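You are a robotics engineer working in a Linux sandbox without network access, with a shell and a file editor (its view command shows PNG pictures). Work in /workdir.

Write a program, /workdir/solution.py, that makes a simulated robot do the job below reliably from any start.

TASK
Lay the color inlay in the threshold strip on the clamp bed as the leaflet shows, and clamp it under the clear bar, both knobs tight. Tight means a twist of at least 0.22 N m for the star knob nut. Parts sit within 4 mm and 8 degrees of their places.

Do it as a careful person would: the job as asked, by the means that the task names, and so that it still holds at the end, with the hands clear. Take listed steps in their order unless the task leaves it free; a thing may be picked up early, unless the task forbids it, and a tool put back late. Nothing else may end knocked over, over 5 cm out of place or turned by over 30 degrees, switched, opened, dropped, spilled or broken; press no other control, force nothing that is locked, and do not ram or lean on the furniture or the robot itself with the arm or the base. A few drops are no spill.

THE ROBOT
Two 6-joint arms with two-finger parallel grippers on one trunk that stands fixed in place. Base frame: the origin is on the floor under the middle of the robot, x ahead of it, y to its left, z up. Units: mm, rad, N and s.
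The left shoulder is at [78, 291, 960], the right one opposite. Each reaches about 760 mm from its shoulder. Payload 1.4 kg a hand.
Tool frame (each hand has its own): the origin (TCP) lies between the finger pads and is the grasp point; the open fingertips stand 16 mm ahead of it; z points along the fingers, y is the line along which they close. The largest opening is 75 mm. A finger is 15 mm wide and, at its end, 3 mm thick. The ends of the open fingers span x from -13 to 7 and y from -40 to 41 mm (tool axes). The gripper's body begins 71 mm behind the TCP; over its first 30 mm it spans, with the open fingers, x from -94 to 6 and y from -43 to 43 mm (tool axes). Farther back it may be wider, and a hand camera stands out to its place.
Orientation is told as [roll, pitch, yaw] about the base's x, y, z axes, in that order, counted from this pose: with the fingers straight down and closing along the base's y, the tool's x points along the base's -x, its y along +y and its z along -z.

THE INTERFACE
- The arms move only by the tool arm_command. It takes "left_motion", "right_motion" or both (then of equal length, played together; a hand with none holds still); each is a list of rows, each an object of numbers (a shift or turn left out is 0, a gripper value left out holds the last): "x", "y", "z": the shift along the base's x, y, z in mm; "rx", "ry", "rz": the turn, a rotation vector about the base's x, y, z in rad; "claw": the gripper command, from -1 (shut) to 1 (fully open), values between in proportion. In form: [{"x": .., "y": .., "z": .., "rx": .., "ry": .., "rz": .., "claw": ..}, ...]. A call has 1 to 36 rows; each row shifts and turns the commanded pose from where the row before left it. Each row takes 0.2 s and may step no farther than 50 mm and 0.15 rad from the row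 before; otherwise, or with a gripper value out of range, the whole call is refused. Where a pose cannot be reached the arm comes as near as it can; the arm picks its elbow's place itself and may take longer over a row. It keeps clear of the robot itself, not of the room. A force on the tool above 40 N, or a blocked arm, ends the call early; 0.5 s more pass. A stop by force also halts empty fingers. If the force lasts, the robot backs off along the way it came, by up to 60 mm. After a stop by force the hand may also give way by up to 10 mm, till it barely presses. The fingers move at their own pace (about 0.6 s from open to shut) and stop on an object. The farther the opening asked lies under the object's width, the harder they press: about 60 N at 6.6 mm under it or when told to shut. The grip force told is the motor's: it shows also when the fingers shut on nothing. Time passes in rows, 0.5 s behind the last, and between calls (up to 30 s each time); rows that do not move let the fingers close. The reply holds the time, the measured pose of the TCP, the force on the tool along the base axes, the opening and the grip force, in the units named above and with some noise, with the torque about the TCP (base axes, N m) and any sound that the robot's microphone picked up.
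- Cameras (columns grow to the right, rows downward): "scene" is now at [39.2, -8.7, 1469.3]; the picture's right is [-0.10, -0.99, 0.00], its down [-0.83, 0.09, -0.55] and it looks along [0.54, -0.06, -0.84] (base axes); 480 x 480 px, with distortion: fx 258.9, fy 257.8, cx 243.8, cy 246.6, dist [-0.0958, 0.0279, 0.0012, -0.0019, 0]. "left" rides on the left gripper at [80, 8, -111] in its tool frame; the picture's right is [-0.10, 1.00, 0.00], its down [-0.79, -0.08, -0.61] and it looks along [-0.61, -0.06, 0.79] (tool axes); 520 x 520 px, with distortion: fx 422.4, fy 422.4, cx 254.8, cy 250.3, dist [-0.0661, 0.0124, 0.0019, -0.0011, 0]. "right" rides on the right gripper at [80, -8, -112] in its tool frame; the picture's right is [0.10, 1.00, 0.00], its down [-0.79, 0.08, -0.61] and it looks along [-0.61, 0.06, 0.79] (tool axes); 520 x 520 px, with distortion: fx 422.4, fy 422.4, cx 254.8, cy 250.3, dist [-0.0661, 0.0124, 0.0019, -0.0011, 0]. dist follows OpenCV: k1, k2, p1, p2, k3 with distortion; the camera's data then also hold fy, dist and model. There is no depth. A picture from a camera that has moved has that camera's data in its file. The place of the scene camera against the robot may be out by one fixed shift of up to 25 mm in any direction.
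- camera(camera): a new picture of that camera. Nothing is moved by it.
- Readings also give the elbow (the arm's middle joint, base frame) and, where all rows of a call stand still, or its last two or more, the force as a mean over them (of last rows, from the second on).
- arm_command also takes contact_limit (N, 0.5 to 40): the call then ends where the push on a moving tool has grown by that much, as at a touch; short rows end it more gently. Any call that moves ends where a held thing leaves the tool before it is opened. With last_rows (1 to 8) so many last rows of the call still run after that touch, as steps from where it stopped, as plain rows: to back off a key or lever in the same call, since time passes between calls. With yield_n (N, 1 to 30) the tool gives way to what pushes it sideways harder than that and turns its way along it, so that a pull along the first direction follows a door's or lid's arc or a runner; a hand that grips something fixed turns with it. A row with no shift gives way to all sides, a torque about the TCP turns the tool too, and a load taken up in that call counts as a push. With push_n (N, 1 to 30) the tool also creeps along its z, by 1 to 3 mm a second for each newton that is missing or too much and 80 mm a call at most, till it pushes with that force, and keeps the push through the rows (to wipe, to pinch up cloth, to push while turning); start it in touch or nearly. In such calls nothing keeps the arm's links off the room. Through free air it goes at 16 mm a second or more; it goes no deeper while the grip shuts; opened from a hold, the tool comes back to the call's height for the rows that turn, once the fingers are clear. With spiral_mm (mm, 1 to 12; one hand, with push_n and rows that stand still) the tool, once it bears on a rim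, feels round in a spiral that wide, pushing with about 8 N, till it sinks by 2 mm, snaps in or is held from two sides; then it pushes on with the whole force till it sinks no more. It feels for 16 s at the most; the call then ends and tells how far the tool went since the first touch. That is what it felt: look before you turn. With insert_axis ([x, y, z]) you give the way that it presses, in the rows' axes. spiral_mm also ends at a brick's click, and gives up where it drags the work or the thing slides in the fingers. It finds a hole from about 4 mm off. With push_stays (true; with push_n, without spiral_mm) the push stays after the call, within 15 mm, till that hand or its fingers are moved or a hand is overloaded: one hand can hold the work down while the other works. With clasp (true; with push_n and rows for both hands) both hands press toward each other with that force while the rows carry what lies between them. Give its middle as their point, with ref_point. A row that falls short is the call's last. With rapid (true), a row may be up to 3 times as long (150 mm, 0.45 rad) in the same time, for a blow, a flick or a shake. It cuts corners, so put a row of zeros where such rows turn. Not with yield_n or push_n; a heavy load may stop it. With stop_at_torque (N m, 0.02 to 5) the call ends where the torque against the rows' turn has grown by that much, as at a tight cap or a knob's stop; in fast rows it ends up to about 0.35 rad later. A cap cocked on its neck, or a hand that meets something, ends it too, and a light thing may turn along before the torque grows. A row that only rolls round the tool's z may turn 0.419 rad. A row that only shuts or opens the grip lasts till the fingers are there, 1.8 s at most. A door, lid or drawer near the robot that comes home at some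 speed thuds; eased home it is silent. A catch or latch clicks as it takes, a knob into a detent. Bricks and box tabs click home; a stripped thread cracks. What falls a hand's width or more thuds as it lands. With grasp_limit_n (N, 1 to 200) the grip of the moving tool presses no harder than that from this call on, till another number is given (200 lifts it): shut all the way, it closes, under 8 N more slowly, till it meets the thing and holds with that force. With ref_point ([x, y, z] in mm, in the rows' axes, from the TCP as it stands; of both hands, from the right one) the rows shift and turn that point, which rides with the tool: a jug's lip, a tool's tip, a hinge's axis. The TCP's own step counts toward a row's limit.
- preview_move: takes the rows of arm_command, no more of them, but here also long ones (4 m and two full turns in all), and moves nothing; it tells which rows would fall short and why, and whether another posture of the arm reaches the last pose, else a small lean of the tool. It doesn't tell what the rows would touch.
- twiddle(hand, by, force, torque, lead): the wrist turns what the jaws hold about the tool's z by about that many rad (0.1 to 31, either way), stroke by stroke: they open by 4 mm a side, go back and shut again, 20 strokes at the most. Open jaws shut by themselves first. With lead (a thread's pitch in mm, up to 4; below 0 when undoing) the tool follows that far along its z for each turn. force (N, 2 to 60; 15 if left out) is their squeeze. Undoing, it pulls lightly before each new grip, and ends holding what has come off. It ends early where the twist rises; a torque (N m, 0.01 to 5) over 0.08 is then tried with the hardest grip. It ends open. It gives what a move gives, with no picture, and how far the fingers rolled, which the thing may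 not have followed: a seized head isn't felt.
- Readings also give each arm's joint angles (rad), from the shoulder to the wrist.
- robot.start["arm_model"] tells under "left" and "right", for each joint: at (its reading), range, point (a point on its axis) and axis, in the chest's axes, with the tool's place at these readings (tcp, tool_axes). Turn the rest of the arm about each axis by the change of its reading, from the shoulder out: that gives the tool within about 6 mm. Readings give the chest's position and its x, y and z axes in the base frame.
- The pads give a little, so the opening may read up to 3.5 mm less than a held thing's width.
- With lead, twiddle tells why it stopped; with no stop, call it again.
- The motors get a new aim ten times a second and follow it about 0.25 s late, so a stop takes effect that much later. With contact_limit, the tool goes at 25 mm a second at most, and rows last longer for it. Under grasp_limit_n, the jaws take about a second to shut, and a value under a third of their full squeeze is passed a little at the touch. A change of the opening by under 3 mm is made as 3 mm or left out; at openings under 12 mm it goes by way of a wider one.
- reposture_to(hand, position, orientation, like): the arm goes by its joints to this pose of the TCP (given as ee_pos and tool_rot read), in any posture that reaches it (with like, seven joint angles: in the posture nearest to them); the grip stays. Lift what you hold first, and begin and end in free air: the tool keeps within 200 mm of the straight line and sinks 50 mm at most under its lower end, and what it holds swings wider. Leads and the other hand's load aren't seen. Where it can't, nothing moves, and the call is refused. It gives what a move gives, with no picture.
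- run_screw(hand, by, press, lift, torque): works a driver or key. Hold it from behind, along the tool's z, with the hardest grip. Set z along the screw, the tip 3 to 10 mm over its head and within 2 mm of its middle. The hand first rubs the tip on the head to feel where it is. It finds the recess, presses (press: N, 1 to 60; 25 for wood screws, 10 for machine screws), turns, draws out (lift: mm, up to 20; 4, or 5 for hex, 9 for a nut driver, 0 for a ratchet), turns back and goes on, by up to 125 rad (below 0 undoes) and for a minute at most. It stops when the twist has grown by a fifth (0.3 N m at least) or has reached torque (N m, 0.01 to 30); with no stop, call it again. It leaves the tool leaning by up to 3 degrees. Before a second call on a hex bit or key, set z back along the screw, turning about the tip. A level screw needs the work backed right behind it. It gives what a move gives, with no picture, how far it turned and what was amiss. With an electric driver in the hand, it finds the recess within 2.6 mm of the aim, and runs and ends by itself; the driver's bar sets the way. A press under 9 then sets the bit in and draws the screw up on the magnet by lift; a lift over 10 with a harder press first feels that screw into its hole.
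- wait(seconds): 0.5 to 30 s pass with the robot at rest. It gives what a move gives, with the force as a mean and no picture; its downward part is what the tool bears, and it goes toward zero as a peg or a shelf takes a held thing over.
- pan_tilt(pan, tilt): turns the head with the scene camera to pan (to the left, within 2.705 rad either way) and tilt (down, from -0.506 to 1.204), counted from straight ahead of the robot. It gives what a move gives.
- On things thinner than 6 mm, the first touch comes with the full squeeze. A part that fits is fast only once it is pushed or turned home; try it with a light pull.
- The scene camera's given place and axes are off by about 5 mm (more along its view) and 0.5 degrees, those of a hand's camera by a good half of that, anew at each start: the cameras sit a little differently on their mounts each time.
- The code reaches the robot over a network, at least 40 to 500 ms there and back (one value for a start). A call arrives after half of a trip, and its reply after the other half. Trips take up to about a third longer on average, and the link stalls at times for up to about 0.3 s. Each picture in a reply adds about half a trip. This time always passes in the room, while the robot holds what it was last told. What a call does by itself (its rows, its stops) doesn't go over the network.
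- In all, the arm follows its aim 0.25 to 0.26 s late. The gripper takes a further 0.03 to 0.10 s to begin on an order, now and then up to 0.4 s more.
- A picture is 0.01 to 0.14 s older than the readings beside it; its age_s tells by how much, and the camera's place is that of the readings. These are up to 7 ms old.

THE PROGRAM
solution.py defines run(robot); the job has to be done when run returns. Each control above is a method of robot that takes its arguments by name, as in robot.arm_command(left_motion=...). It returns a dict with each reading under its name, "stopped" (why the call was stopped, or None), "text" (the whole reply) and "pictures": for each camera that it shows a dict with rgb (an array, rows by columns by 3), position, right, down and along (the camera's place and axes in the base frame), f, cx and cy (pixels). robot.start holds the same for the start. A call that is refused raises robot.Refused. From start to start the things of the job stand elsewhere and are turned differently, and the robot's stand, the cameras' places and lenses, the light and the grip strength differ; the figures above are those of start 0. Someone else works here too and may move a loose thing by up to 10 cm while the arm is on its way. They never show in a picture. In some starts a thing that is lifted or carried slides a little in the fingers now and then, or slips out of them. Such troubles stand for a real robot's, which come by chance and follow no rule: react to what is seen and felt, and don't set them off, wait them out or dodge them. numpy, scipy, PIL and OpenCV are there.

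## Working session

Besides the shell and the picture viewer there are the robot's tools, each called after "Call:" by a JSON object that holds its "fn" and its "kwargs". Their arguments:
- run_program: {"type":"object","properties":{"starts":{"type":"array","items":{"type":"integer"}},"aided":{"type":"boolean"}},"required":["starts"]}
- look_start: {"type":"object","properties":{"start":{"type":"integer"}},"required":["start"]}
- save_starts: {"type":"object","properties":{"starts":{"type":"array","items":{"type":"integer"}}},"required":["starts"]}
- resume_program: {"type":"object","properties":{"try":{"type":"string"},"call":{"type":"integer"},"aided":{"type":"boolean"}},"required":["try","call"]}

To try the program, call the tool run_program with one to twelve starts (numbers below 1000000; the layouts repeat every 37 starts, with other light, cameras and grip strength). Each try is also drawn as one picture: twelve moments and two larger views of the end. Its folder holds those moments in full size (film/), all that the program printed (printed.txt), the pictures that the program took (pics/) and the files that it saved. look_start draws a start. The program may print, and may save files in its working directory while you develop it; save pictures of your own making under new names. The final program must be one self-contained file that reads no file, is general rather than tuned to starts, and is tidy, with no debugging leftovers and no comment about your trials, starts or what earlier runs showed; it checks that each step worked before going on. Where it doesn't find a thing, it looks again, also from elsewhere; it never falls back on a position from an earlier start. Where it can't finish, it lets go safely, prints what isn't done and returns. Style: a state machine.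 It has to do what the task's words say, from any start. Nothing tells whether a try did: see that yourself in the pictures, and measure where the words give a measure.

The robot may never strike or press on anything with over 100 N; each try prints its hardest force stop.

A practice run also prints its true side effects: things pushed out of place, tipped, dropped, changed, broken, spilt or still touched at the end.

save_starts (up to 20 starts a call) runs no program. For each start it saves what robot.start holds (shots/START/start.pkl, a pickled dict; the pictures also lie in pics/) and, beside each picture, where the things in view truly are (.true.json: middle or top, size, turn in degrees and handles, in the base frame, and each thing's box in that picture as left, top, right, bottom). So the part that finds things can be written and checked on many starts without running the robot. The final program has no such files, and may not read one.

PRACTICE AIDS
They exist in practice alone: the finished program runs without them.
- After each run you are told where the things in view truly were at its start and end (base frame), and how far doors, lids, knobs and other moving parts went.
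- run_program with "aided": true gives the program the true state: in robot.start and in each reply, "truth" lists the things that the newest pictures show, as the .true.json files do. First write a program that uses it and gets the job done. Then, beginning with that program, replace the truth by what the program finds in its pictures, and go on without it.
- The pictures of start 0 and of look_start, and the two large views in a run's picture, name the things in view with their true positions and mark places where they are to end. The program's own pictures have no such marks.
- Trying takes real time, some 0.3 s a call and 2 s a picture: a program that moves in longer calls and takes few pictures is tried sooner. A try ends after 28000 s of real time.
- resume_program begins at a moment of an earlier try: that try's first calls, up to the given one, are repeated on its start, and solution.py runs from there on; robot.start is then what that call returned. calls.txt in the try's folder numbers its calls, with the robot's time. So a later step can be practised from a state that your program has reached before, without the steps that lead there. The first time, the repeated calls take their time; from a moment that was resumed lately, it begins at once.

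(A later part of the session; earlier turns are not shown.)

Call:
{"fn": "run_program", "kwargs": {"starts": [201,205,209,213,217,221,225,229,233,237]}}

```text
start 201: the program ran to its end; ended at 2578 s after 1233 calls; force stops 0; side effects: none; picture: runs/055_start201/film.png
truly, at the start (base frame, mm): grooved threshold strip middle [430.0, -68.0, 758.0], turned 110.0 degrees; blue inlay piece middle [650.0, 255.0, 758.0], turned 48.0 degrees; blue inlay piece middle [441.0, -413.0, 758.0], turned -71.0 degrees; brown inlay piece middle [649.0, -359.0, 758.0], turned -116.0 degrees; brown inlay piece middle [473.0, -527.0, 746.0], turned 9.0 degrees; green inlay piece middle [575.0, -384.0, 758.0], turned -66.0 degrees; green inlay piece middle [649.0, 183.0, 758.0], turned 103.0 degrees; pink inlay piece middle [499.0, 213.0, 758.0], turned -53.0 degrees; black inlay piece middle [552.0, 282.0, 758.0], turned 101.0 degrees; black inlay piece middle [498.0, -362.0, 758.0], turned 59.0 degrees; clear pressure bar middle [667.0, -70.0, 758.0], turned -90.0 degrees; star knob nut middle [402.0, 287.0, 763.0], turned 53.0 degrees; star knob nut middle [536.0, -452.0, 763.0], turned 135.0 degrees
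truly, at the end (base frame, mm): grooved threshold strip middle [566.0, -69.0, 778.0], turned -90.0 degrees; blue inlay piece middle [566.0, -56.0, 787.0], turned -90.0 degrees; blue inlay piece middle [566.0, -80.0, 787.0], turned -90.0 degrees; brown inlay piece middle [566.0, -31.0, 787.0], turned 90.0 degrees; brown inlay piece middle [566.0, -107.0, 787.0], turned -91.0 degrees; green inlay piece middle [566.0, -131.0, 787.0], turned -90.0 degrees; green inlay piece middle [566.0, -8.0, 787.0], turned 90.0 degrees; pink inlay piece middle [566.0, -154.0, 787.0], turned 90.0 degrees; pink inlay piece middle [566.0, 15.0, 787.0], turned 90.0 degrees; black inlay piece middle [566.0, 36.0, 787.0], turned 90.0 degrees; black inlay piece middle [565.0, -175.0, 787.0], turned -90.0 degrees; clear pressure bar middle [567.0, -70.0, 799.0], turned -90.0 degrees; star knob nut middle [567.0, 82.0, 817.0], turned -24.0 degrees; star knob nut middle [566.0, -222.0, 817.0], turned 9.0 degrees
The inlay is laid and clamped.

start 205: the program ran to its end; ended at 2878 s after 1186 calls; force stops 0; side effects: none; picture: runs/055_start205/film.png
truly, at the start (base frame, mm): grooved threshold strip middle [452.0, -120.0, 758.0], turned -90.0 degrees; blue inlay piece middle [437.0, 110.0, 758.0], turned -80.0 degrees; blue inlay piece middle [486.0, -340.0, 758.0], turned -119.0 degrees; brown inlay piece middle [468.0, -573.0, 746.0], turned -61.0 degrees; brown inlay piece middle [668.0, -395.0, 758.0], turned -160.0 degrees; green inlay piece middle [471.0, -474.0, 758.0], turned -107.0 degrees; green inlay piece middle [500.0, 184.0, 758.0], turned -119.0 degrees; pink inlay piece middle [584.0, 238.0, 758.0], turned -108.0 degrees; pink inlay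 piece middle [401.0, 211.0, 758.0], turned 6.0 degrees; black inlay piece middle [521.0, 305.0, 746.0], turned -68.0 degrees; black inlay piece middle [544.0, -362.0, 758.0], turned -66.0 degrees; clear pressure bar middle [721.0, -182.0, 756.0], turned -109.0 degrees; star knob nut middle [635.0, 131.0, 763.0], turned 99.0 degrees; star knob nut middle [529.0, -491.0, 763.0], turned 57.0 degrees; inlay parts board middle [547.0, -120.0, 746.0], turned -90.0 degrees; inlay clamp bed middle [567.0, -120.0, 782.0], turned -90.0 degrees
truly, at the end (base frame, mm): grooved threshold strip middle [565.0, -121.0, 778.0], turned 90.0 degrees; blue inlay piece middle [565.0, -108.0, 787.0], turned -90.0 degrees; blue inlay piece middle [565.0, -133.0, 787.0], turned -90.0 degrees; brown inlay piece middle [566.0, -158.0, 787.0], turned -92.0 degrees; brown inlay piece middle [565.0, -83.0, 787.0], turned 89.0 degrees; green inlay piece middle [566.0, -182.0, 787.0], turned -90.0 degrees; green inlay piece middle [565.0, -60.0, 787.0], turned 90.0 degrees; pink inlay piece middle [566.0, -206.0, 787.0], turned -90.0 degrees; pink inlay piece middle [565.0, -36.0, 787.0], turned 90.0 degrees; black inlay piece middle [566.0, -16.0, 787.0], turned 90.0 degrees; black inlay piece middle [565.0, -226.0, 787.0], turned -90.0 degrees; clear pressure bar middle [567.0, -121.0, 799.0], turned -90.0 degrees; star knob nut middle [566.0, 32.0, 817.0], turned -42.0 degrees; star knob nut middle [566.0, -272.0, 817.0], turned -13.0 degrees
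The inlay is laid and clamped.

start 209: the program ran to its end; ended at 2465 s after 1023 calls; force stops 0; side effects: none; picture: runs/055_start209/film.png
truly, at the start (base frame, mm): grooved threshold strip middle [402.0, -20.0, 758.0], turned -90.0 degrees; blue inlay piece middle [349.0, 242.0, 758.0], turned -60.0 degrees; blue inlay piece middle [461.0, -374.0, 758.0], turned 158.0 degrees; brown inlay piece middle [563.0, -249.0, 758.0], turned 132.0 degrees; brown inlay piece middle [326.0, -228.0, 750.0], turned 16.0 degrees; green inlay piece middle [404.0, -236.0, 758.0], turned 123.0 degrees; green inlay piece middle [511.0, 247.0, 758.0], turned 56.0 degrees; pink inlay piece middle [355.0, 371.0, 758.0], turned -167.0 degrees; pink inlay piece middle [541.0, 353.0, 758.0], turned 8.0 degrees; black inlay piece middle [423.0, 387.0, 755.0], turned 88.0 degrees; black inlay piece middle [322.0, -398.0, 746.0], turned -114.0 degrees; clear pressure bar middle [617.0, -20.0, 758.0], turned -90.0 degrees; star knob nut middle [576.0, 276.0, 763.0], turned -65.0 degrees; star knob nut middle [543.0, -322.0, 763.0], turned 79.0 degrees
truly, at the end (base frame, mm): grooved threshold strip middle [518.0, -20.0, 778.0], turned -90.0 degrees; blue inlay piece middle [518.0, -6.0, 787.0], turned -91.0 degrees; blue inlay piece middle [518.0, -33.0, 787.0], turned 88.0 degrees; brown inlay piece middle [517.0, -57.0, 787.0], turned -90.0 degrees; brown inlay piece middle [518.0, 18.0, 787.0], turned 90.0 degrees; green inlay piece middle [517.0, -81.0, 787.0], turned -90.0 degrees; green inlay piece middle [518.0, 41.0, 787.0], turned 90.0 degrees; pink inlay piece middle [517.0, -105.0, 787.0], turned 90.0 degrees; pink inlay piece middle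 [518.0, 65.0, 787.0], turned -90.0 degrees; black inlay piece middle [518.0, 86.0, 787.0], turned 90.0 degrees; black inlay piece middle [516.0, -125.0, 787.0], turned -90.0 degrees; clear pressure bar middle [518.0, -20.0, 799.0], turned -90.0 degrees; star knob nut middle [518.0, 133.0, 817.0], turned -120.0 degrees; star knob nut middle [517.0, -171.0, 817.0], turned -57.0 degrees
The inlay is laid and clamped.

start 213: the program ran to its end; ended at 2341 s after 1131 calls; force stops 0; side effects: none; picture: runs/055_start213/film.png
truly, at the start (base frame, mm): grooved threshold strip middle [402.0, -70.0, 758.0], turned -90.0 degrees; blue inlay piece middle [356.0, 328.0, 758.0], turned 103.0 degrees; blue inlay piece middle [473.0, -432.0, 758.0], turned -67.0 degrees; brown inlay piece middle [528.0, -297.0, 758.0], turned -47.0 degrees; brown inlay piece middle [466.0, -312.0, 758.0], turned 149.0 degrees; green inlay piece middle [667.0, -280.0, 750.0], turned 170.0 degrees; green inlay piece middle [516.0, 176.0, 758.0], turned 155.0 degrees; pink inlay piece middle [478.0, 231.0, 758.0], turned -168.0 degrees; pink inlay piece middle [352.0, 218.0, 758.0], turned -13.0 degrees; black inlay piece middle [466.0, 309.0, 758.0], turned -169.0 degrees; black inlay piece middle [349.0, -309.0, 758.0], turned -113.0 degrees; clear pressure bar middle [663.0, -68.0, 756.0], turned 70.0 degrees; star knob nut middle [585.0, 198.0, 763.0], turned -150.0 degrees; star knob nut middle [590.0, -356.0, 763.0], turned -6.0 degrees; inlay clamp bed middle [517.0, -70.0, 782.0], turned -90.0 degrees; inlay parts board middle [497.0, -70.0, 746.0], turned -90.0 degrees
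truly, at the end (base frame, mm): grooved threshold strip middle [516.0, -69.0, 778.0], turned 90.0 degrees; blue inlay piece middle [516.0, -57.0, 787.0], turned -90.0 degrees; blue inlay piece middle [516.0, -82.0, 787.0], turned -90.0 degrees; brown inlay piece middle [516.0, -32.0, 787.0], turned 89.0 degrees; brown inlay piece middle [516.0, -107.0, 787.0], turned -90.0 degrees; green inlay piece middle [516.0, -131.0, 787.0], turned -90.0 degrees; green inlay piece middle [516.0, -8.0, 787.0], turned 90.0 degrees; pink inlay piece middle [516.0, -154.0, 787.0], turned 90.0 degrees; pink inlay piece middle [516.0, 16.0, 787.0], turned -90.0 degrees; black inlay piece middle [517.0, 36.0, 787.0], turned 90.0 degrees; black inlay piece middle [515.0, -175.0, 787.0], turned -90.0 degrees; clear pressure bar middle [517.0, -70.0, 799.0], turned -90.0 degrees; star knob nut middle [517.0, 83.0, 817.0], turned -174.0 degrees; star knob nut middle [516.0, -221.0, 817.0], turned -141.0 degrees
The inlay is laid and clamped.

start 217: the program ran to its end; ended at 2272 s after 907 calls; force stops 0; side effects: none; picture: runs/055_start217/film.png
truly, at the start (base frame, mm): grooved threshold strip middle [307.0, 67.0, 758.0], turned 93.0 degrees; blue inlay piece middle [402.0, 234.0, 758.0], turned -35.0 degrees; blue inlay piece middle [454.0, -258.0, 758.0], turned -133.0 degrees; brown inlay piece middle [454.0, -482.0, 746.0], turned -127.0 degrees; brown inlay piece middle [565.0, -228.0, 758.0], turned -36.0 degrees; green inlay piece middle [309.0, -323.0, 758.0], turned -157.0 degrees; green inlay piece middle [448.0, 402.0, 750.0], turned 136.0 degrees; pink inlay piece middle [329.0, 322.0, 758.0], turned -28.0 degrees; pink inlay piece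 middle [507.0, 359.0, 758.0], turned 177.0 degrees; black inlay piece middle [471.0, 295.0, 758.0], turned -129.0 degrees; black inlay piece middle [411.0, -393.0, 758.0], turned -49.0 degrees; clear pressure bar middle [624.0, -13.0, 755.0], turned 78.0 degrees; star knob nut middle [559.0, 245.0, 763.0], turned -127.0 degrees; star knob nut middle [263.0, -243.0, 755.0], turned -141.0 degrees; inlay clamp bed middle [467.0, -20.0, 782.0], turned -90.0 degrees; inlay parts board middle [447.0, -20.0, 746.0], turned -90.0 degrees
truly, at the end (base frame, mm): grooved threshold strip middle [466.0, -19.0, 778.0], turned 90.0 degrees; blue inlay piece middle [467.0, -5.0, 787.0], turned -90.0 degrees; blue inlay piece middle [466.0, -31.0, 787.0], turned -91.0 degrees; brown inlay piece middle [466.0, -57.0, 787.0], turned -90.0 degrees; brown inlay piece middle [466.0, 19.0, 787.0], turned 89.0 degrees; green inlay piece middle [467.0, -80.0, 787.0], turned -90.0 degrees; green inlay piece middle [466.0, 43.0, 787.0], turned 90.0 degrees; pink inlay piece middle [466.0, 66.0, 787.0], turned -90.0 degrees; pink inlay piece middle [466.0, -104.0, 787.0], turned 90.0 degrees; black inlay piece middle [467.0, 87.0, 787.0], turned 90.0 degrees; black inlay piece middle [466.0, -124.0, 787.0], turned -90.0 degrees; clear pressure bar middle [468.0, -19.0, 799.0], turned 90.0 degrees; star knob nut middle [467.0, 133.0, 817.0], turned 82.0 degrees; star knob nut middle [467.0, -171.0, 817.0], turned 175.0 degrees; folded crew t-shirt middle [471.0, -809.0, 769.0], turned -89.0 degrees
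The inlay is laid and clamped.

start 221: the program ran to its end; ended at 4483 s after 2140 calls; force stops 0; side effects: none; picture: runs/055_start221/film.png
truly, at the start (base frame, mm): grooved threshold strip middle [386.0, 13.0, 757.0], turned 93.0 degrees; blue inlay piece middle [405.0, 206.0, 758.0], turned -154.0 degrees; blue inlay piece middle [573.0, -225.0, 758.0], turned 98.0 degrees; brown inlay piece middle [443.0, -239.0, 758.0], turned -92.0 degrees; brown inlay piece middle [498.0, -366.0, 758.0], turned 130.0 degrees; green inlay piece middle [566.0, -344.0, 758.0], turned 67.0 degrees; green inlay piece middle [507.0, 210.0, 758.0], turned -85.0 degrees; pink inlay piece middle [550.0, 303.0, 758.0], turned -138.0 degrees; pink inlay piece middle [639.0, 278.0, 758.0], turned -32.0 degrees; black inlay piece middle [582.0, 229.0, 758.0], turned -49.0 degrees; black inlay piece middle [373.0, -294.0, 749.0], turned 42.0 degrees; clear pressure bar middle [715.0, 13.0, 755.0], turned -97.0 degrees; star knob nut middle [370.0, 344.0, 757.0], turned -84.0 degrees; star knob nut middle [682.0, -298.0, 763.0], turned 8.0 degrees; inlay parts board middle [547.0, -20.0, 746.0], turned -90.0 degrees; inlay clamp bed middle [567.0, -20.0, 782.0], turned -90.0 degrees
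truly, at the end (base frame, mm): grooved threshold strip middle [568.0, -20.0, 778.0], turned 90.0 degrees; blue inlay piece middle [568.0, -8.0, 787.0], turned -91.0 degrees; blue inlay piece middle [568.0, -33.0, 787.0], turned 90.0 degrees; brown inlay piece middle [568.0, 17.0, 787.0], turned 89.0 degrees; brown inlay piece middle [568.0, -58.0, 787.0], turned -91.0 degrees; green inlay piece middle [568.0, -81.0, 787.0], turned -90.0 degrees; green inlay piece middle [568.0, 41.0, 787.0], turned 90.0 degrees; pink inlay piece middle [568.0, -105.0, 787.0], turned 90.0 degrees; pink inlay piece middle [568.0, 65.0, 787.0], turned -90.0 degrees; black inlay piece middle [568.0, 85.0, 787.0], turned 90.0 degrees; black inlay piece middle [568.0, -126.0, 787.0], turned -90.0 degrees; clear pressure bar middle [568.0, -20.0, 799.0], turned -90.0 degrees; star knob nut middle [568.0, 132.0, 817.0], turned 6.0 degrees; star knob nut middle [567.0, -172.0, 817.0], turned 111.0 degrees
The inlay is laid and clamped.

start 225: the program ran to its end; ended at 2280 s after 937 calls; force stops 0; side effects: none; picture: runs/055_start225/film.png
truly, at the start (base frame, mm): grooved threshold strip middle [412.0, 17.0, 758.0], turned -84.0 degrees; blue inlay piece middle [410.0, 364.0, 758.0], turned 11.0 degrees; blue inlay piece middle [355.0, -270.0, 758.0], turned 155.0 degrees; brown inlay piece middle [663.0, -234.0, 754.0], turned 70.0 degrees; brown inlay piece middle [521.0, -328.0, 758.0], turned 164.0 degrees; green inlay piece middle [603.0, -234.0, 758.0], turned -179.0 degrees; green inlay piece middle [518.0, 287.0, 758.0], turned -10.0 degrees; pink inlay piece middle [360.0, 221.0, 758.0], turned -121.0 degrees; pink inlay piece middle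 [593.0, 329.0, 758.0], turned -125.0 degrees; black inlay piece middle [483.0, 369.0, 758.0], turned -24.0 degrees; black inlay piece middle [453.0, -382.0, 758.0], turned 48.0 degrees; clear pressure bar middle [617.0, -20.0, 758.0], turned -90.0 degrees; star knob nut middle [447.0, 211.0, 763.0], turned 169.0 degrees; star knob nut middle [587.0, -305.0, 763.0], turned -172.0 degrees
truly, at the end (base frame, mm): grooved threshold strip middle [516.0, -19.0, 778.0], turned -90.0 degrees; blue inlay piece middle [516.0, -32.0, 787.0], turned -90.0 degrees; blue inlay piece middle [516.0, -6.0, 787.0], turned 90.0 degrees; brown inlay piece middle [516.0, 18.0, 787.0], turned 89.0 degrees; brown inlay piece middle [516.0, -57.0, 787.0], turned -90.0 degrees; green inlay piece middle [516.0, -80.0, 787.0], turned -90.0 degrees; green inlay piece middle [516.0, 42.0, 787.0], turned 90.0 degrees; pink inlay piece middle [517.0, 66.0, 787.0], turned -90.0 degrees; pink inlay piece middle [516.0, -104.0, 787.0], turned -90.0 degrees; black inlay piece middle [517.0, 86.0, 787.0], turned 90.0 degrees; black inlay piece middle [516.0, -125.0, 787.0], turned -90.0 degrees; clear pressure bar middle [517.0, -20.0, 799.0], turned -90.0 degrees; star knob nut middle [517.0, 133.0, 817.0], turned 96.0 degrees; star knob nut middle [516.0, -171.0, 817.0], turned 47.0 degrees
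The inlay is laid and clamped.

start 229: the program ran to its end; ended at 3309 s after 1425 calls; force stops 0; side effects: none; picture: runs/055_start229/film.png
truly, at the start (base frame, mm): grooved threshold strip middle [402.0, -93.0, 758.0], turned -90.0 degrees; blue inlay piece middle [562.0, 280.0, 758.0], turned -82.0 degrees; blue inlay piece middle [580.0, -313.0, 758.0], turned -89.0 degrees; brown inlay piece middle [375.0, -295.0, 752.0], turned -105.0 degrees; brown inlay piece middle [545.0, -248.0, 758.0], turned 173.0 degrees; green inlay piece middle [403.0, -352.0, 758.0], turned 98.0 degrees; green inlay piece middle [472.0, 206.0, 758.0], turned 55.0 degrees; pink inlay piece middle [419.0, 371.0, 758.0], turned -177.0 degrees; pink inlay piece middle [472.0, 269.0, 758.0], turned 112.0 degrees; black inlay piece middle [567.0, 390.0, 753.0], turned -4.0 degrees; black inlay piece middle [649.0, -291.0, 758.0], turned -127.0 degrees; clear pressure bar middle [729.0, -85.0, 754.0], turned -77.0 degrees; star knob nut middle [617.0, 303.0, 763.0], turned -93.0 degrees; star knob nut middle [579.0, -389.0, 763.0], turned 59.0 degrees
truly, at the end (base frame, mm): grooved threshold strip middle [566.0, -20.0, 778.0], turned -90.0 degrees; blue inlay piece middle [567.0, -8.0, 787.0], turned -90.0 degrees; blue inlay piece middle [567.0, -33.0, 787.0], turned 87.0 degrees; brown inlay piece middle [566.0, -57.0, 787.0], turned -91.0 degrees; brown inlay piece middle [566.0, 18.0, 787.0], turned 89.0 degrees; green inlay piece middle [567.0, -81.0, 787.0], turned -90.0 degrees; green inlay piece middle [566.0, 42.0, 787.0], turned 90.0 degrees; pink inlay piece middle [566.0, -105.0, 787.0], turned 90.0 degrees; pink inlay piece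 middle [566.0, 65.0, 787.0], turned -90.0 degrees; black inlay piece middle [567.0, 86.0, 787.0], turned 90.0 degrees; black inlay piece middle [566.0, -125.0, 787.0], turned -90.0 degrees; clear pressure bar middle [568.0, -21.0, 799.0], turned -90.0 degrees; star knob nut middle [567.0, 132.0, 817.0], turned -173.0 degrees; star knob nut middle [566.0, -172.0, 817.0], turned 9.0 degrees
The inlay is laid and clamped.

start 233: the program ran to its end; ended at 1792 s after 689 calls; force stops 0; side effects: none; picture: runs/055_start233/film.png
truly, at the start (base frame, mm): grooved threshold strip middle [395.0, 93.0, 758.0], turned 76.0 degrees; blue inlay piece middle [398.0, 320.0, 758.0], turned -31.0 degrees; blue inlay piece middle [603.0, -121.0, 758.0], turned 154.0 degrees; brown inlay piece middle [452.0, -124.0, 758.0], turned 92.0 degrees; brown inlay piece middle [448.0, -294.0, 758.0], turned 149.0 degrees; green inlay piece middle [375.0, -122.0, 758.0], turned -111.0 degrees; green inlay piece middle [354.0, 384.0, 758.0], turned -24.0 degrees; pink inlay piece middle [608.0, 408.0, 758.0], turned -98.0 degrees; pink inlay piece middle [355.0, 442.0, 758.0], turned -90.0 degrees; black inlay piece middle [433.0, 434.0, 758.0], turned 170.0 degrees; black inlay piece middle [382.0, -180.0, 758.0], turned 35.0 degrees; clear pressure bar middle [613.0, 189.0, 758.0], turned 85.0 degrees; star knob nut middle [522.0, 387.0, 763.0], turned -45.0 degrees; star knob nut middle [627.0, -204.0, 763.0], turned 13.0 degrees; inlay parts board middle [497.0, 80.0, 746.0], turned -90.0 degrees; inlay clamp bed middle [517.0, 80.0, 782.0], turned -90.0 degrees
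truly, at the end (base frame, mm): grooved threshold strip middle [518.0, 80.0, 778.0], turned 90.0 degrees; blue inlay piece middle [518.0, 92.0, 787.0], turned 90.0 degrees; blue inlay piece middle [518.0, 67.0, 787.0], turned -91.0 degrees; brown inlay piece middle [518.0, 118.0, 787.0], turned 89.0 degrees; brown inlay piece middle [518.0, 42.0, 787.0], turned -90.0 degrees; green inlay piece middle [518.0, 19.0, 787.0], turned -90.0 degrees; green inlay piece middle [517.0, 141.0, 787.0], turned 90.0 degrees; pink inlay piece middle [518.0, 165.0, 787.0], turned 90.0 degrees; pink inlay piece middle [518.0, -5.0, 787.0], turned 90.0 degrees; black inlay piece middle [518.0, 185.0, 787.0], turned 90.0 degrees; black inlay piece middle [518.0, -25.0, 787.0], turned -90.0 degrees; clear pressure bar middle [608.0, 185.0, 758.0], turned 89.0 degrees; star knob nut middle [522.0, 387.0, 763.0], turned -45.0 degrees; star knob nut middle [627.0, -204.0, 763.0], turned 13.0 degrees; folded crew t-shirt middle [521.0, -709.0, 769.0], turned -89.0 degrees; folded crew t-shirt middle [538.0, -704.0, 749.0], turned -91.0 degrees
Not done: laying a bar, laying a knob, laying a knob, tightening the knobs (no grip on the bar is in reach).

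start 237: the program ran to its end; ended at 2704 s after 1230 calls; force stops 0; side effects: none; picture: runs/055_start237/film.png
truly, at the start (base frame, mm): grooved threshold strip middle [381.0, 64.0, 758.0], turned 86.0 degrees; blue inlay piece middle [393.0, 304.0, 758.0], turned -63.0 degrees; blue inlay piece middle [494.0, -334.0, 758.0], turned -52.0 degrees; brown inlay piece middle [649.0, -193.0, 758.0], turned 57.0 degrees; brown inlay piece middle [329.0, -208.0, 752.0], turned 43.0 degrees; green inlay piece middle [584.0, -277.0, 758.0], turned -137.0 degrees; green inlay piece middle [360.0, 384.0, 758.0], turned -24.0 degrees; pink inlay piece middle [387.0, 448.0, 752.0], turned 10.0 degrees; pink inlay piece middle [524.0, 412.0, 758.0], turned -25.0 degrees; black inlay piece middle [479.0, 325.0, 758.0], turned 145.0 degrees; black inlay piece middle [411.0, -376.0, 756.0], turned 61.0 degrees; clear pressure bar middle [617.0, 30.0, 758.0], turned -90.0 degrees; star knob nut middle [411.0, -192.0, 763.0], turned -71.0 degrees; inlay clamp bed middle [517.0, 30.0, 782.0], turned -90.0 degrees; inlay parts board middle [497.0, 30.0, 746.0], turned -90.0 degrees
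truly, at the end (base frame, mm): grooved threshold strip middle [516.0, 31.0, 778.0], turned -90.0 degrees; blue inlay piece middle [516.0, 44.0, 787.0], turned 90.0 degrees; blue inlay piece middle [516.0, 19.0, 787.0], turned 89.0 degrees; brown inlay piece middle [517.0, 69.0, 787.0], turned 90.0 degrees; brown inlay piece middle [517.0, -6.0, 787.0], turned -90.0 degrees; green inlay piece middle [516.0, -30.0, 787.0], turned -90.0 degrees; green inlay piece middle [516.0, 92.0, 787.0], turned 90.0 degrees; pink inlay piece middle [516.0, -54.0, 787.0], turned -90.0 degrees; pink inlay piece middle [516.0, 116.0, 787.0], turned -90.0 degrees; black inlay piece middle [517.0, 136.0, 787.0], turned 90.0 degrees; black inlay piece middle [516.0, -74.0, 787.0], turned -90.0 degrees; clear pressure bar middle [518.0, 31.0, 799.0], turned 90.0 degrees; star knob nut middle [517.0, 182.0, 817.0], turned 96.0 degrees; star knob nut middle [516.0, -122.0, 817.0], turned -110.0 degrees; folded crew t-shirt middle [521.0, -759.0, 769.0], turned -89.0 degrees
The inlay is laid and clamped.
```

View /workdir/runs/055_start233/film.png

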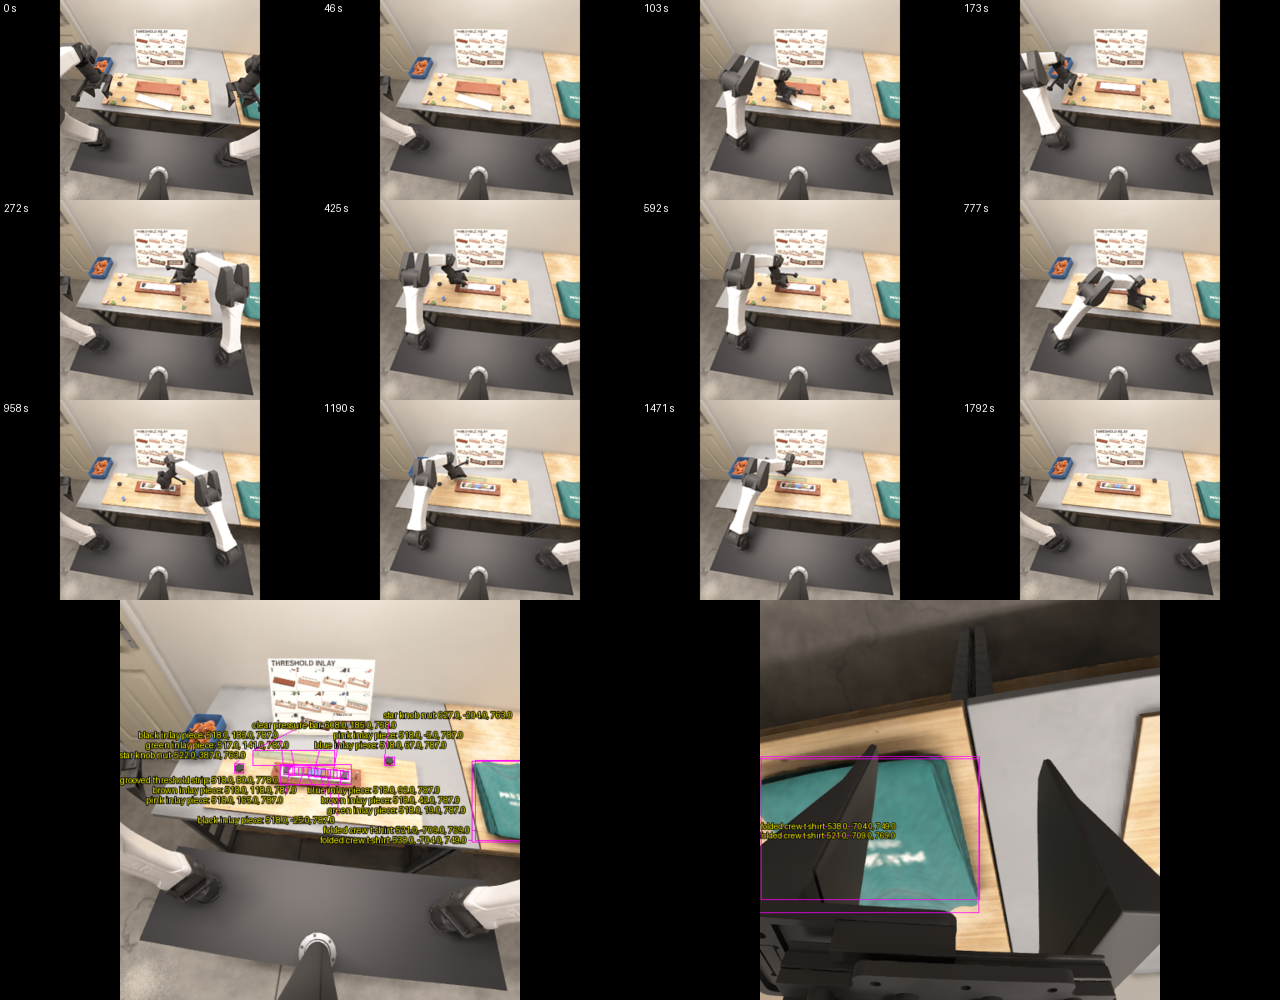

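```bash
cd /workdir; ls runs/055_start233; ls runs/055_start233/pics | wc -l; ls runs/055_start233/pics | tail -20; tail -40 runs/055_start233/calls.txt | cut -c1-220; cat src/82_clasp.py
```

```text
calls.txt
film
film.png
pics
printed.txt
solution.py
288
712_left.json
712_left.png
714_left.json
714_left.png
716_left.json
716_left.png
718_left.json
718_left.png
721_left.json
721_left.png
733_left.json
733_left.png
735_left.json
735_left.png
738_left.json
738_left.png
740_left.json
740_left.png
743_left.json
743_left.png
650 1649.2 s camera
651 1652.7 s arm_command
652 1653.2 s camera
653 1666.9 s arm_command
654 1667.4 s camera
655 1677.6 s arm_command
656 1685.4 s arm_command
657 1685.9 s camera
658 1689.7 s arm_command
659 1691.1 s arm_command
660 1693.6 s arm_command
661 1700.5 s arm_command
662 1704.4 s arm_command
663 1705.9 s arm_command
664 1708.8 s arm_command
665 1710.8 s arm_command
666 1712.1 s arm_command
667 1713.4 s arm_command
668 1718.7 s arm_command
669 1719.1 s camera
670 1722.0 s arm_command
671 1722.4 s camera
672 1725.9 s arm_command
673 1726.3 s camera
674 1739.8 s arm_command
675 1740.3 s camera
676 1750.6 s arm_command
677 1758.3 s arm_command
678 1758.8 s camera
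679 1762.5 s arm_command
680 1763.8 s arm_command
681 1766.3 s arm_command
682 1773.1 s arm_command
683 1777.0 s arm_command
684 1778.6 s arm_command
685 1781.5 s arm_command
686 1783.7 s arm_command
687 1785.0 s arm_command
688 1786.3 s arm_command
689 1792.2 s arm_command


# ----------------------------------------------------------------- the bar behind the bed

def leftward(bar):
    """The bar's pose with its x to the left, so that its y points toward the robot."""
    return bar.T if bar.T[1, 0] > 0 else bar.T @ HALF_TURN


def overlooking(T):
    """Where a hand looks down on a pose that it is to take, high enough for its lower finger to open."""
    return shifted(raised(T, 60), FULL_OPENING / 2 * abs(T[2, 1]) * UP)


def find_again(bench, bar, arms):
    """Makes sure with the hands' cameras that the bar is where it was, and measures it anew."""
    T = refit_slab([bench.look(arm) for arm in arms], BAR, bar.T, bench.covers([bar]), 14, 0.45)
    bar.forget()
    if T is None:
        raise Setback("the bar is not where it was")
    bar.T = T


class Tow:
    """One stroke of shut fingers that brings the bar to where it is easier to take.

    Hooked over its far edge, they draw it near and in line with the bed; beyond the board they may
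    bear on its top instead, which takes less reach. Once it is in line, they push it by its end toward
    the middle between the arms. At its near end they merely swivel it, which is done only if it is
    needed to get any grip at all. The places where earlier strokes have jammed are avoided.
    """

    HOOK, DRAG = 12.0, np.array([-1.4, 0.0, -4.0])

    def __init__(self, bench, bar, needed, jams):
        self.bench, self.bar, self.cost, self.start, self.jams = bench, bar, np.inf, leftward(bar), jams
        self.spots = (-120, -90) * bool(needed) + (-45, 0, 40, 80, 120)
        yaws, rolls = degrees(-180, 165, 15), degrees(0, 70, 5)
        R = attitude(yaws[:, None], 0.0, rolls)
        for (first, last, force, extra), arm in itertools.product(self.strokes(), bench.arms):
            ends = [pose(point - FINGER_LENGTH * R[..., 2], R) for point in (first, last)]
            costs = [posture_cost(arm, poses) + 3 * rolls for poses in ends]
            for cost, poses, obstacles in zip(costs, ends, (bench.obstacles(), bench.obstacles([bar]))):
                if (can := np.isfinite(cost)).any():
                    cost[can] += room_cost(hand_room(arm, shifted(poses[can], 3 * UP), 0, obstacles))
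            firsts, lasts = (poses[range(len(yaws)), cost.argmin(axis=1)] for poses, cost in zip(ends, costs))
            total = costs[0].min(axis=1) + costs[1].min(axis=1) + extra + self.brushing(arm, firsts, lasts)
            total += 8 * sum(np.linalg.norm(jam - first) < 45 for jam in jams)
            if total.min() < self.cost:
                self.cost, self.arm, self.force = total.min(), arm, force
                self.first, self.last = firsts[total.argmin()], lasts[total.argmin()]
        log("tow", self.cost, *([self.arm.name, describe(self.first), self.first[:3, 3], describe(self.last), self.last[:3, 3]] if np.isfinite(self.cost) else []))  #dbg

    def brushing(self, arm, firsts, lasts):
        """A cost for strokes on which the hand would come near the inlay if its fingers slipped off the bar."""
        way = nudged(firsts, np.multiply.outer(np.linspace(0, 1, 8), offset(lasts, firsts)))
        inlay = [(piece.kind.solids[0], piece.T) for piece in self.bench.inlaid()]
        room = clearance(shifted(way, -14 * UP), hand_points(arm, 0), inlay)
        return 0.25 * np.maximum(8 - room, 0).sum(axis=0)

    def strokes(self):
        """Where the fingertips might start and end, with which force, and how much less that would be worth.

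        Strokes that tip the bar over the board's edge are kept short, lest its raised end ride up on the bed.
        """
        T, (length, width, height) = self.start, BAR_SIZE
        left, right = apply(T, np.outer((1, -1), (length / 2, 0, 0)))[:, 0]
        on_table = T[2, 3] < TABLE + 2
        line = BOARD_HIGH[0] + width / 2 if on_table else np.clip(min(left, right), 80, 112)
        if max(left, right) > line + 25:
            holds = [(along, width / 2 + self.HOOK, height - 1, -2.5 * UP, 0) for along in self.spots]
            holds += [(along, -5, height + 2, self.DRAG, 2) for along in self.spots
                      if on_table or along > 0 and T[0, 3] > BOARD_HIGH[0] + 15]
            for along, beyond, level, force, extra in holds:
                first = apply(T, (along * np.sign(left - right), -beyond, level))
                last = np.array([line + beyond, first[1], TABLE * on_table + level])
                if first[0] > BOARD_HIGH[0] + width / 2 and not on_table:
                    last[0] = max(last[0], first[0] - max(min(left, right) - 80, 20))
                if first[0] > last[0] + 12:
                    yield first, last, force, extra + 5 * (along <= 0) + abs(along - 70) / 60
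            return
        aside = np.mean([apply(arm.model.base, shoulder(arm.side))[1] for arm in self.bench.arms]) - T[1, 3]
        slides = np.sign(aside) * np.arange(10, min(abs(aside), 150), 10)
        slid = T @ pose(np.outer(slides, (1, 0, 0)))
        room = clearance(slid, BAR.surface, self.bench.bodies([self.bar])) if len(slides) else []
        for slide in slides[np.cumprod(np.greater(room, 5)) > 0][3:][::-3]:
            first = apply(T, (-np.sign(slide) * (length / 2 + 14), 0, 6))
            yield first, first + (slide + 7 * np.sign(slide)) * T[:3, 0], -0.3 * UP, -abs(slide) / 20

    def draw(self):
        bench, arm, bar = self.bench, self.arm, self.bar
        bench.use(arm)
        bench.travel(arm, overlooking(self.first), FULL_OPENING)
        find_again(bench, bar, [arm])
        before, jam = leftward(bar), None
        first = shifted(self.first, before[:3, 3] - self.start[:3, 3])
        arm.set_opening(0, 30)
        arm.settle(shifted(first, 12 * UP), 1.5)
        arm.press(first, self.force * UP)
        bar.forget()
        stroke = offset(self.last, first)
        way, length = unit(stroke[:3] * (1, 1, 0)), np.linalg.norm(stroke[:2])
        most_lag = 7 + 15 * abs(way[1])
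        for T in nudged(first, np.outer(np.linspace(0, 1, 2 + int(1.3 * length / most_lag))[1:], stroke)):
            if arm.press(T, self.force, 4)[:3] @ way < -most_lag:
                jam = arm.tool
                break
        log("  towed", show(offset(arm.tool, self.last)), self.force, jam is not None)  #dbg
        arm.relax()
        arm.move(shifted(arm.tool, 50 * UP - 6 * way), 8)
        bench.search([bar], bar.last_place)
        if bar.T is not None and abs(apply(leftward(bar), BAR.corners) - apply(before, BAR.corners)).max() < 6:
            jam = self.first
        if jam is not None:
            self.jams.append(apply(jam, FINGER_LENGTH * UP))


class Clasp:
    """Brings the bar to the board's front, pressed end to end between the shut fingers of both hands.

    It serves where the bar lies too far off for one hand to close across it. The hands lean out to
    get there and may come more upright on the way back, so that the bar lands on an edge and settles.
    """

    FORCE, GAP, HIGH = 7.0, 9.0, STUD_TOP + 32

    def __init__(self, bench, planner):
        self.bench, self.bar = bench, planner.thing
        self.roll = math.atan2(*leftward(self.bar)[2, 1:3])
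        self.cost, options = np.inf, [self.holds_at_rest(arm) for arm in bench.arms]
        places = planner.stage_places()[:, 6] + abs(np.array(STAGE)[:, 1] - self.bar.middle[1] / 2) / 90
        for place, roll in itertools.product(cheapest(places, 7), np.minimum(self.roll + degrees(0, 36, 12), 0.85)):
            middle = STAGE[place] + (6 + 15 * abs(math.sin(roll))) * UP
            landing = pose(middle, rot_y(roll) @ rot_z(math.pi / 2)) @ pose(-BAR.middle)
            costs = [cost + self.cost_along(arm, self.way(landing)[3:], holds, -1)
                     for arm, (holds, cost) in zip(bench.arms, options)]
            cost = max(cost.min() for cost in costs) + 2 * abs(roll) + places[place] - places.min()
            if cost < self.cost:
                self.cost, self.landing = cost, landing
                self.holds = [holds[cost.argmin()] for (holds, _), cost in zip(options, costs)]
        log("clasp", self.cost, *([self.landing[:3, 3], np.degrees(tilt(self.landing)), [describe(h) for h in self.holds]] if np.isfinite(self.cost) else []))  #dbg

    def way(self, landing):
        """The bar's poses: at rest, just lifted, high up, over the bed, high in front, landed."""
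        start = leftward(self.bar)
        level = pose(start[:3, 3], rot_z(heading(start)) @ rot_x(self.roll))
        high, front = (shifted(T, (self.HIGH - T[2, 3]) * UP) for T in (level, landing))
        return np.array([start, shifted(start, 25 * UP), high, nudged(high, offset(front, high) / 2), front, landing])

    def cost_along(self, arm, way, holds, low):
        """For each hold: the worst posture on the way, and how cramped it is at the way's low pose."""
        poses = way[:, None] @ holds
        cost = posture_cost(arm, poses).max(axis=0)
        if (can := np.isfinite(cost)).any():
            for gap in (0, self.GAP):
                beside = poses[low, can] @ pose((-gap, 0, 0))
                cost[can] += room_cost(hand_room(arm, beside, 0, self.bench.obstacles([self.bar]))) / 4
        return cost

    def holds_at_rest(self, arm):
        """Poses, in the bar's frame, at which a hand lays its fingers' edges flat against its end; and their costs."""
        R = attitude(0.0, 0.0, degrees(-65, 65, 2.5))
        at = (BAR_SIZE[0] / 2 + FINGER_EDGE, 0, 2) - fingertips(R, BAR_SIZE[2] - 2) * (0, 1, 1)
        holds = pose(R=rot_z(math.pi * (arm.side > 0))) @ pose(at, R)
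        return holds, self.cost_along(arm, self.way(np.eye(4))[:3], holds, 0)

    def beside(self, T, hold, height):
        return raised(T @ hold @ pose((-self.GAP, 0, 0)), height)

    def lead(self, start, end, forces=(FORCE, FORCE), gaps=(0, 0)):
        """Leads both hands with the bar from one pose to another, while their force and their gap to its ends change.

        Returns the bar's middle, and whether the hands are as far apart as the bar is long.
        """
        shares = np.r_[0, eased(max(10, int(distance(end, start)[0] / 9)))]
        poses = nudged(start, np.outer(shares, offset(end, start)))
        force, gap = between(*np.transpose([forces, gaps]), shares).T
        parts = {}
        for arm, hold in zip(self.bench.arms, self.holds):
            inward = arm.side * poses[:, :3, 0]
            parts[arm] = arm.way_along(shifted(poses @ hold, -gap[:, None] * inward), force[:, None] * inward)
        play(parts, 2)
        left, right = (apply(arm.tool @ inverse(hold), BAR.middle) for arm, hold in zip(self.bench.arms, self.holds))
        log("  clasp", *[show(offset(arm.tool, end @ hold)) for arm, hold in zip(self.bench.arms, self.holds)])  #dbg
        return (left + right) / 2, (left - right) @ end[:3, 0] > -3 * self.FORCE

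    def carry(self):
        bench, bar = self.bench, self.bar
        for arm, hold in zip(bench.arms, self.holds):
            bench.travel(arm, overlooking(self.beside(leftward(bar), hold, 0)), FULL_OPENING)
        find_again(bench, bar, bench.arms)
        for arm, hold in zip(bench.arms, self.holds):
            arm.set_opening(0, 30)
            arm.settle(self.beside(leftward(bar), hold, 22), 2.0)
            arm.press(self.beside(leftward(bar), hold, 0))
        find_again(bench, bar, bench.arms)
        way = self.way(self.landing)
        bar.forget()
        self.lead(way[0], way[0], (0, self.FORCE), (self.GAP, 0))
        for start, end in zip(way, way[1:]):
            bar.last_place, held = self.lead(start, end)
            [peek(bench, arm) for arm in bench.arms[:1]]  #dbg
            if not held:
                break
        self.lead(end, end, (self.FORCE, 0), (0, self.GAP))
        for arm, hold in zip(bench.arms, self.holds):
            arm.move(self.beside(end, hold, 50), 8)
            arm.play([], 3, FULL_OPENING)
        if not held:
            raise Setback("the bar slipped from between the hands")
```

```bash
cd /workdir && cat src/70_plan.py
```

```text
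# ----------------------------------------------------------------- planning grips

LEANS = degrees(-54, 48, 6)
FINGER_PROFILE = np.array([
    (x, 0, z) for z in np.arange(FINGER_LENGTH, -20, -1.0)
    for x in np.arange(FINGER_EDGE, np.interp(z, (-36, 12.4, 17), (-51, -7.5, -6.5)) - 0.1, -0.5)])
STROKE, HOVER = math.radians(120), 20.0
STAGE = [np.array((x, y, 0.0)) for x in (-122, -145, -98) for y in range(-225, 226, 45)]

Grips = collections.namedtuple("Grips", "T opening cost fit_to_lay swung")
Plan = collections.namedtuple("Plan", "cost arm T opening swung")


def raised(T, height):
    """A hand's pose backed off square to its closing axis."""
    return shifted(T, height * unit(UP - T[..., :3, 1] * T[..., 2:3, 1]))


def finger_end(lean):
    """The middle of what a leaning finger covers with its last 7 mm, at the height of its lowest point."""
    points = FINGER_PROFILE @ attitude(0, lean).T
    bottom = points[:, 2].min()
    covered = points[points[:, 2] < bottom + 7, 0]
    return (covered.min() + covered.max()) / 2, 0, bottom


FINGER_ENDS = np.array([finger_end(lean) for lean in LEANS])


def fingertips(R, depth):
    """For each attitude of the shut fingers: the middle of their last few mm, at the height of their lowest point."""
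    tips = apply(pose(R=R), finger_points(0.0))
    bottom = tips[..., 2:].min(axis=1)
    touch = tips[..., 2:] < bottom[:, None] + depth
    return np.c_[(tips[..., :2] * touch).sum(axis=1) / touch.sum(axis=1), bottom]


def posture_cost(arm, poses, margin=0.08):
    """Least for postures with the elbow bent, the wrist off its stops and a good view; infinite out of reach."""
    q, reachable = arm.model.joints(poses, margin)
    near_stop = np.maximum(0.25 - np.minimum(q - JOINT_LOW, JOINT_HIGH - q), 0).sum(axis=-1)
    elbow = np.interp(q[..., 2], (0, 0.85, 1.05, 2.4, 3.4), (15.9, 0.6, 0, 0, 2))
    grazing = np.maximum(0.7 + poses[..., 2, :3] @ unit(15 * UP - arm.mount[:3, 3]), 0)
    cost = elbow + 3 * near_stop + 4 * grazing + 2 * (1 + poses[..., 2, 2]) + arm.crowding(q)
    return np.where(reachable, cost, np.inf)


def grips(thing):
    """Hand poses that close on the thing where it lies, flush with its sides or askew, so that it swings flush."""
    kind, found = thing.kind, []
    cloud = apply(thing.T, kind.rim[::2])

    def widths(levels):
        local = apply(inverse(levels), cloud)
        return 2 * np.where(abs(local[..., 0]) < 18, abs(local[..., 1]), 0).max(axis=1)

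    for jaw in kind.jaws:
        x, y, z = thing.T[:3, :3] @ jaw.axis
        flip, lean, skew, slant, shift, depth = grid((1, -1), range(len(LEANS)), np.radians(jaw.skews),
                                                     np.radians((0, 10, -10, 20, -20)), jaw.shifts, (-1.5, 0.2, 3))
        roll = flip * np.arcsin(np.clip(z, -1, 1)) + slant
        bite = jaw.half_height + depth - 17 * abs(np.sin(slant))
        keep = (abs(roll) < 0.85) & (bite > 3) & ((skew == 0) & (slant == 0) | (shift == 0) | kind.long)
        flip, lean, skew, slant, shift, depth, roll, bite = (
            values[keep] for values in (flip, lean, skew, slant, shift, depth, roll, bite))
        yaw = np.arctan2(-flip * x, flip * y)
        level = pose(apply(thing.T, jaw.centre + np.outer(shift, (1, 0, 0))), rot_z(yaw + skew) @ rot_x(roll))
        T = level @ pose(-FINGER_ENDS[lean] - np.outer(depth, UP), attitude(0, LEANS[lean]))
        width = in_batches(widths, level, 500)
        cost = 3 * abs(skew) + 4 * abs(slant) + 0.3 * abs(np.minimum(bite, 9.5) - 6.25) + (not jaw.fit_to_lay)
        cost += abs(shift) / 50 + (shift / 48) ** 4
        fit_to_lay = jaw.fit_to_lay & (abs(slant) < 0.2) & ((skew == 0) | kind.long)
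        swung = level @ inverse(pose(level[:, :3, 3], rot_z(yaw) @ rot_x(roll - slant))) @ thing.T
        found.append((T, np.minimum(width + 12, FULL_OPENING), cost, fit_to_lay, swung))
    return Grips(*(np.concatenate(column) for column in zip(*found)))


def hand_room(arm, poses, openings, obstacles):
    """The least distance of the hand from the obstacles, for each pose and its opening."""
    room, openings = np.zeros(len(poses)), np.broadcast_to(np.ceil(np.divide(openings, 3)) * 3, len(poses))
    for opening in np.unique(openings):
        room[openings == opening] = clearance(poses[openings == opening], hand_points(arm, opening), obstacles)
    return room


def room_cost(room, least=0.8):
    return np.where(room > least, 0.5 * np.maximum(2.5 - room, 0), np.inf)


def worst_within(cost, steps):
    """For costs round a circle, along the first axis: the greatest on the way clockwise from each."""
    return np.max([np.roll(cost, k, axis=0) for k in range(steps + 1)], axis=0)


def cheapest(cost, count):
    order = np.argsort(cost)[:count]
    return order[np.isfinite(cost[order])]


class Planner:
    """Chooses hands and grips that bring a thing to its goal, by way of the board's front if need be."""

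    def __init__(self, bench, thing, goal):
        self.bench, self.thing, self.kind, self.goal = bench, thing, thing.kind, goal
        turn = math.radians(15) if self.kind is KNOB else self.kind.period
        self.goals = goal @ pose(R=rot_z(np.arange(0, math.tau - 0.1, turn)))
        self.onward = None

    def laying(self, arm, in_hand):
        """For each pose of the thing in the hand: the cost of laying it down at the goal, and which goal that is.

        A grip that is only planned should leave some spare for how it will really turn out.
        """
        poses, spare = self.goals[:, None] @ inverse(in_hand), float(arm.held is None)
        cost = posture_cost(arm, poses, 0.04 + 0.025 * spare) + 2 * spare * ~arm.model.joints(poses, 0.1)[1]
        if self.kind is KNOB:
            cost = np.minimum(worst_within(cost, 8), worst_within(cost, 5) + 2.5)
        cost[~arm.model.joints(shifted(poses, 45 * UP), 0.02 + 0.05 * spare)[1]] = np.inf
        cost[:, abs(inverse(in_hand)[:, 0, 3]) > 100 - 8 * spare] = np.inf
        if self.kind in PIECES:
            cost[:, apply(inverse(in_hand), [HEEL])[:, 0, 2] < 7 + 3 * spare] = np.inf
        width = 2 * self.kind.corners[:, 1].max()
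        if self.kind is KNOB:
            width = min(2 * abs(apply(in_hand[0], self.kind.rim)[:, 1]).max(), 40)
        neighbours = [thing for thing in self.bench.inlaid() if thing is not self.thing and self.kind in PIECES]
        can = np.isfinite(cost)
        if can.any():
            obstacles = self.bench.obstacles([self.thing, *neighbours])
            cost[can] += room_cost(hand_room(arm, poses[can], width + 6, obstacles), spare - 1)
            cost[can] += 0.5 * np.maximum(16 - clearance(poses[can], camera_points(arm), STUD_ROOM), 0)
        if neighbours and can.any():
            bodies = [(thing.kind.solids[0], thing.T) for thing in neighbours]
            cost[can] += 0.8 * np.clip(0.5 - clearance(poses[can], finger_points(PIECE_WIDTH - 4), bodies), 0, 2.5)
            cost[can] += room_cost(hand_room(arm, poses[can], PIECE_WIDTH + 6, bodies))
        return cost.min(axis=0), self.goals[cost.argmin(axis=0)]

    def stage_places(self):
        """Free places at the board's front, and the cost of going on from each at each heading."""
        yaws = degrees(0, 345, 15)
        poses = pose(np.array(STAGE)[:, None], rot_z(yaws))
        room = clearance(poses, self.kind.surface + 2 * UP, self.bench.bodies([self.thing]) + [(BED, np.eye(4))])
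        cost = np.where(room > 14, np.maximum(45 - room, 0) / 15, np.inf)
        cost[off_board(apply(poses, self.kind.corners)).max(axis=-1) > -3] = np.inf
        if self.onward is None:
            upright = Thing(self.kind)
            upright.T = np.eye(4)
            options, self.onward = grips(upright), np.full(cost.shape, 8.0)
            use = options.fit_to_lay & (options.T[:, 2, 2] < -0.8) & (options.cost < 1.2)
            for arm in self.bench.arms:
                laying = self.laying(arm, inverse(options.T[use]) @ options.swung[use])[0] + options.cost[use]
                for k in cheapest(laying, 24):
                    self.onward = np.minimum(self.onward, laying[k] + posture_cost(arm, poses @ options.T[use][k]))
        return cost + self.onward

    def staging(self, arm, in_hand):
        """For each pose of the thing in the hand: the cost of putting it down at the front, and the hand's pose."""
        places = self.stage_places()
        attitudes = attitude(*grid(degrees(-180, 165, 15), degrees(-42, 42, 14), degrees(-45, 45, 15)))
        best_cost, best_pose = np.full(len(in_hand), np.inf), np.zeros_like(in_hand)
        R = attitudes[:, None] @ in_hand[:, :3, :3]
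        tip = np.arccos(np.clip(R[..., 2, 2], -1, 1))
        righting = rot_exp(unit(np.cross(R[..., 2], UP)) * np.where(tip < 0.2, tip, 0)[..., None])
        R, hand = righting @ R, righting @ attitudes[:, None]
        tip = np.where(tip < 0.2, 0, tip)
        yaw = np.arctan2(R[..., 1, 0] - R[..., 0, 1], R[..., 0, 0] + R[..., 1, 1])
        turn = np.rint(np.degrees(yaw) / 15).astype(int) % 24
        grip = (R @ (inverse(in_hand)[:, :3, 3] - self.kind.middle)[..., None])[..., 0]
        grip[..., 2] -= lowest(R, self.kind.corners - self.kind.middle)
        fall = np.maximum(1.5 - grip[..., 2] - lowest(hand, finger_points(40)), 0)
        grip[..., 2] += fall
        own = 4 * tip + 6 * logistic(10 * (tip - 0.85)) + 0.3 * fall
        for place in cheapest(places.min(axis=1), 6):
            reach = posture_cost(arm, pose(STAGE[place] + 15 * UP, attitudes))
            cost = own + reach[:, None] + places[place][turn]
            for _ in range(3):
                k, n = cost.argmin(axis=0), np.arange(len(in_hand))
                poses = pose(STAGE[place] + grip[k, n], hand[k, n])
                total = cost[k, n] - np.where(np.isfinite(cost[k, n]), reach[k], 0) + posture_cost(arm, poses)
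                total += room_cost(hand_room(arm, poses, 45, self.bench.obstacles([self.thing])), 0.2)
                better = total < best_cost
                best_cost[better], best_pose[better] = total[better], poses[better]
                cost[k, n] = np.inf
        return best_cost, best_pose

    def swing_cost(self, swung):
        """A long thing that swings in the grip may brush the bed's side or the leaflet's foot, but nothing loose."""
        cost = np.where(clearance(swung, self.kind.surface, self.bench.bodies([self.thing])) > 3, 0, np.inf)
        for solid, most in ((BED_SIDES, 8), (LEAFLET, 30)):
            depth = np.maximum(-clearance(swung, self.kind.rim, [(solid, np.eye(4))]), 0)
            cost += np.where(depth < most, depth / 5, np.inf)
        return np.where(abs(swung - self.thing.T).max(axis=(1, 2)) < 0.01, 0, cost)

    def pick(self, hovering=None):
        """The best grip on the thing where it lies, or None; a hand that hovers over it is preferred.

        The more grips have been tried on it, the less is expected from putting it aside once more.
        """
        options, plans, candidates = grips(self.thing), [], []
        obstacles, in_hand = self.bench.obstacles([self.thing]), inverse(options.T) @ options.swung
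        for arm in self.bench.arms:
            margin = 0.03 if arm is hovering else 0.08
            cost = options.cost + posture_cost(arm, options.T, margin)
            cost[~arm.model.joints(raised(options.T, 45), margin / 2)[1]] = np.inf
            if hovering:
                turn = np.linalg.norm(offset(options.T, arm.tool)[:, 3:], axis=1)
                cost += np.minimum(turn, 1) if arm is hovering else 1
            for tried in self.thing.tried:
                cost += 2.0 * (np.linalg.norm(offset(options.T, tried) * (0.03, 0.03, 0.03, 1, 1, 1), axis=1) < 0.4)
            some = cheapest(cost, 700)
            if len(some):
                cost[some] += room_cost(hand_room(arm, options.T[some], options.opening[some], obstacles))
                if self.kind.long:
                    cost[some] += self.swing_cost(options.swung[some])
                some = some[cheapest(cost[some], 700)]
                candidates.append((arm, some, cost))
                direct = some[options.fit_to_lay[some]][:250]
                if len(direct):
                    total = cost[direct] + self.laying(arm, in_hand[direct])[0]
                    plans.append((total.min(), arm, direct[total.argmin()]))
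        if min([plan[0] for plan in plans], default=np.inf) > 4:
            for arm, some, cost in candidates:
                some = some[:: 1 + len(some) // 90]
                if len(some):
                    total = 2.5 + 0.3 * len(self.thing.tried) + cost[some] + self.staging(arm, in_hand[some])[0]
                    plans.append((total.min(), arm, some[total.argmin()]))
        cost, arm, k = min(plans, key=lambda plan: plan[0], default=(np.inf, None, None))
        return Plan(cost, arm, options.T[k], options.opening[k], options.swung[k]) if np.isfinite(cost) else None
```

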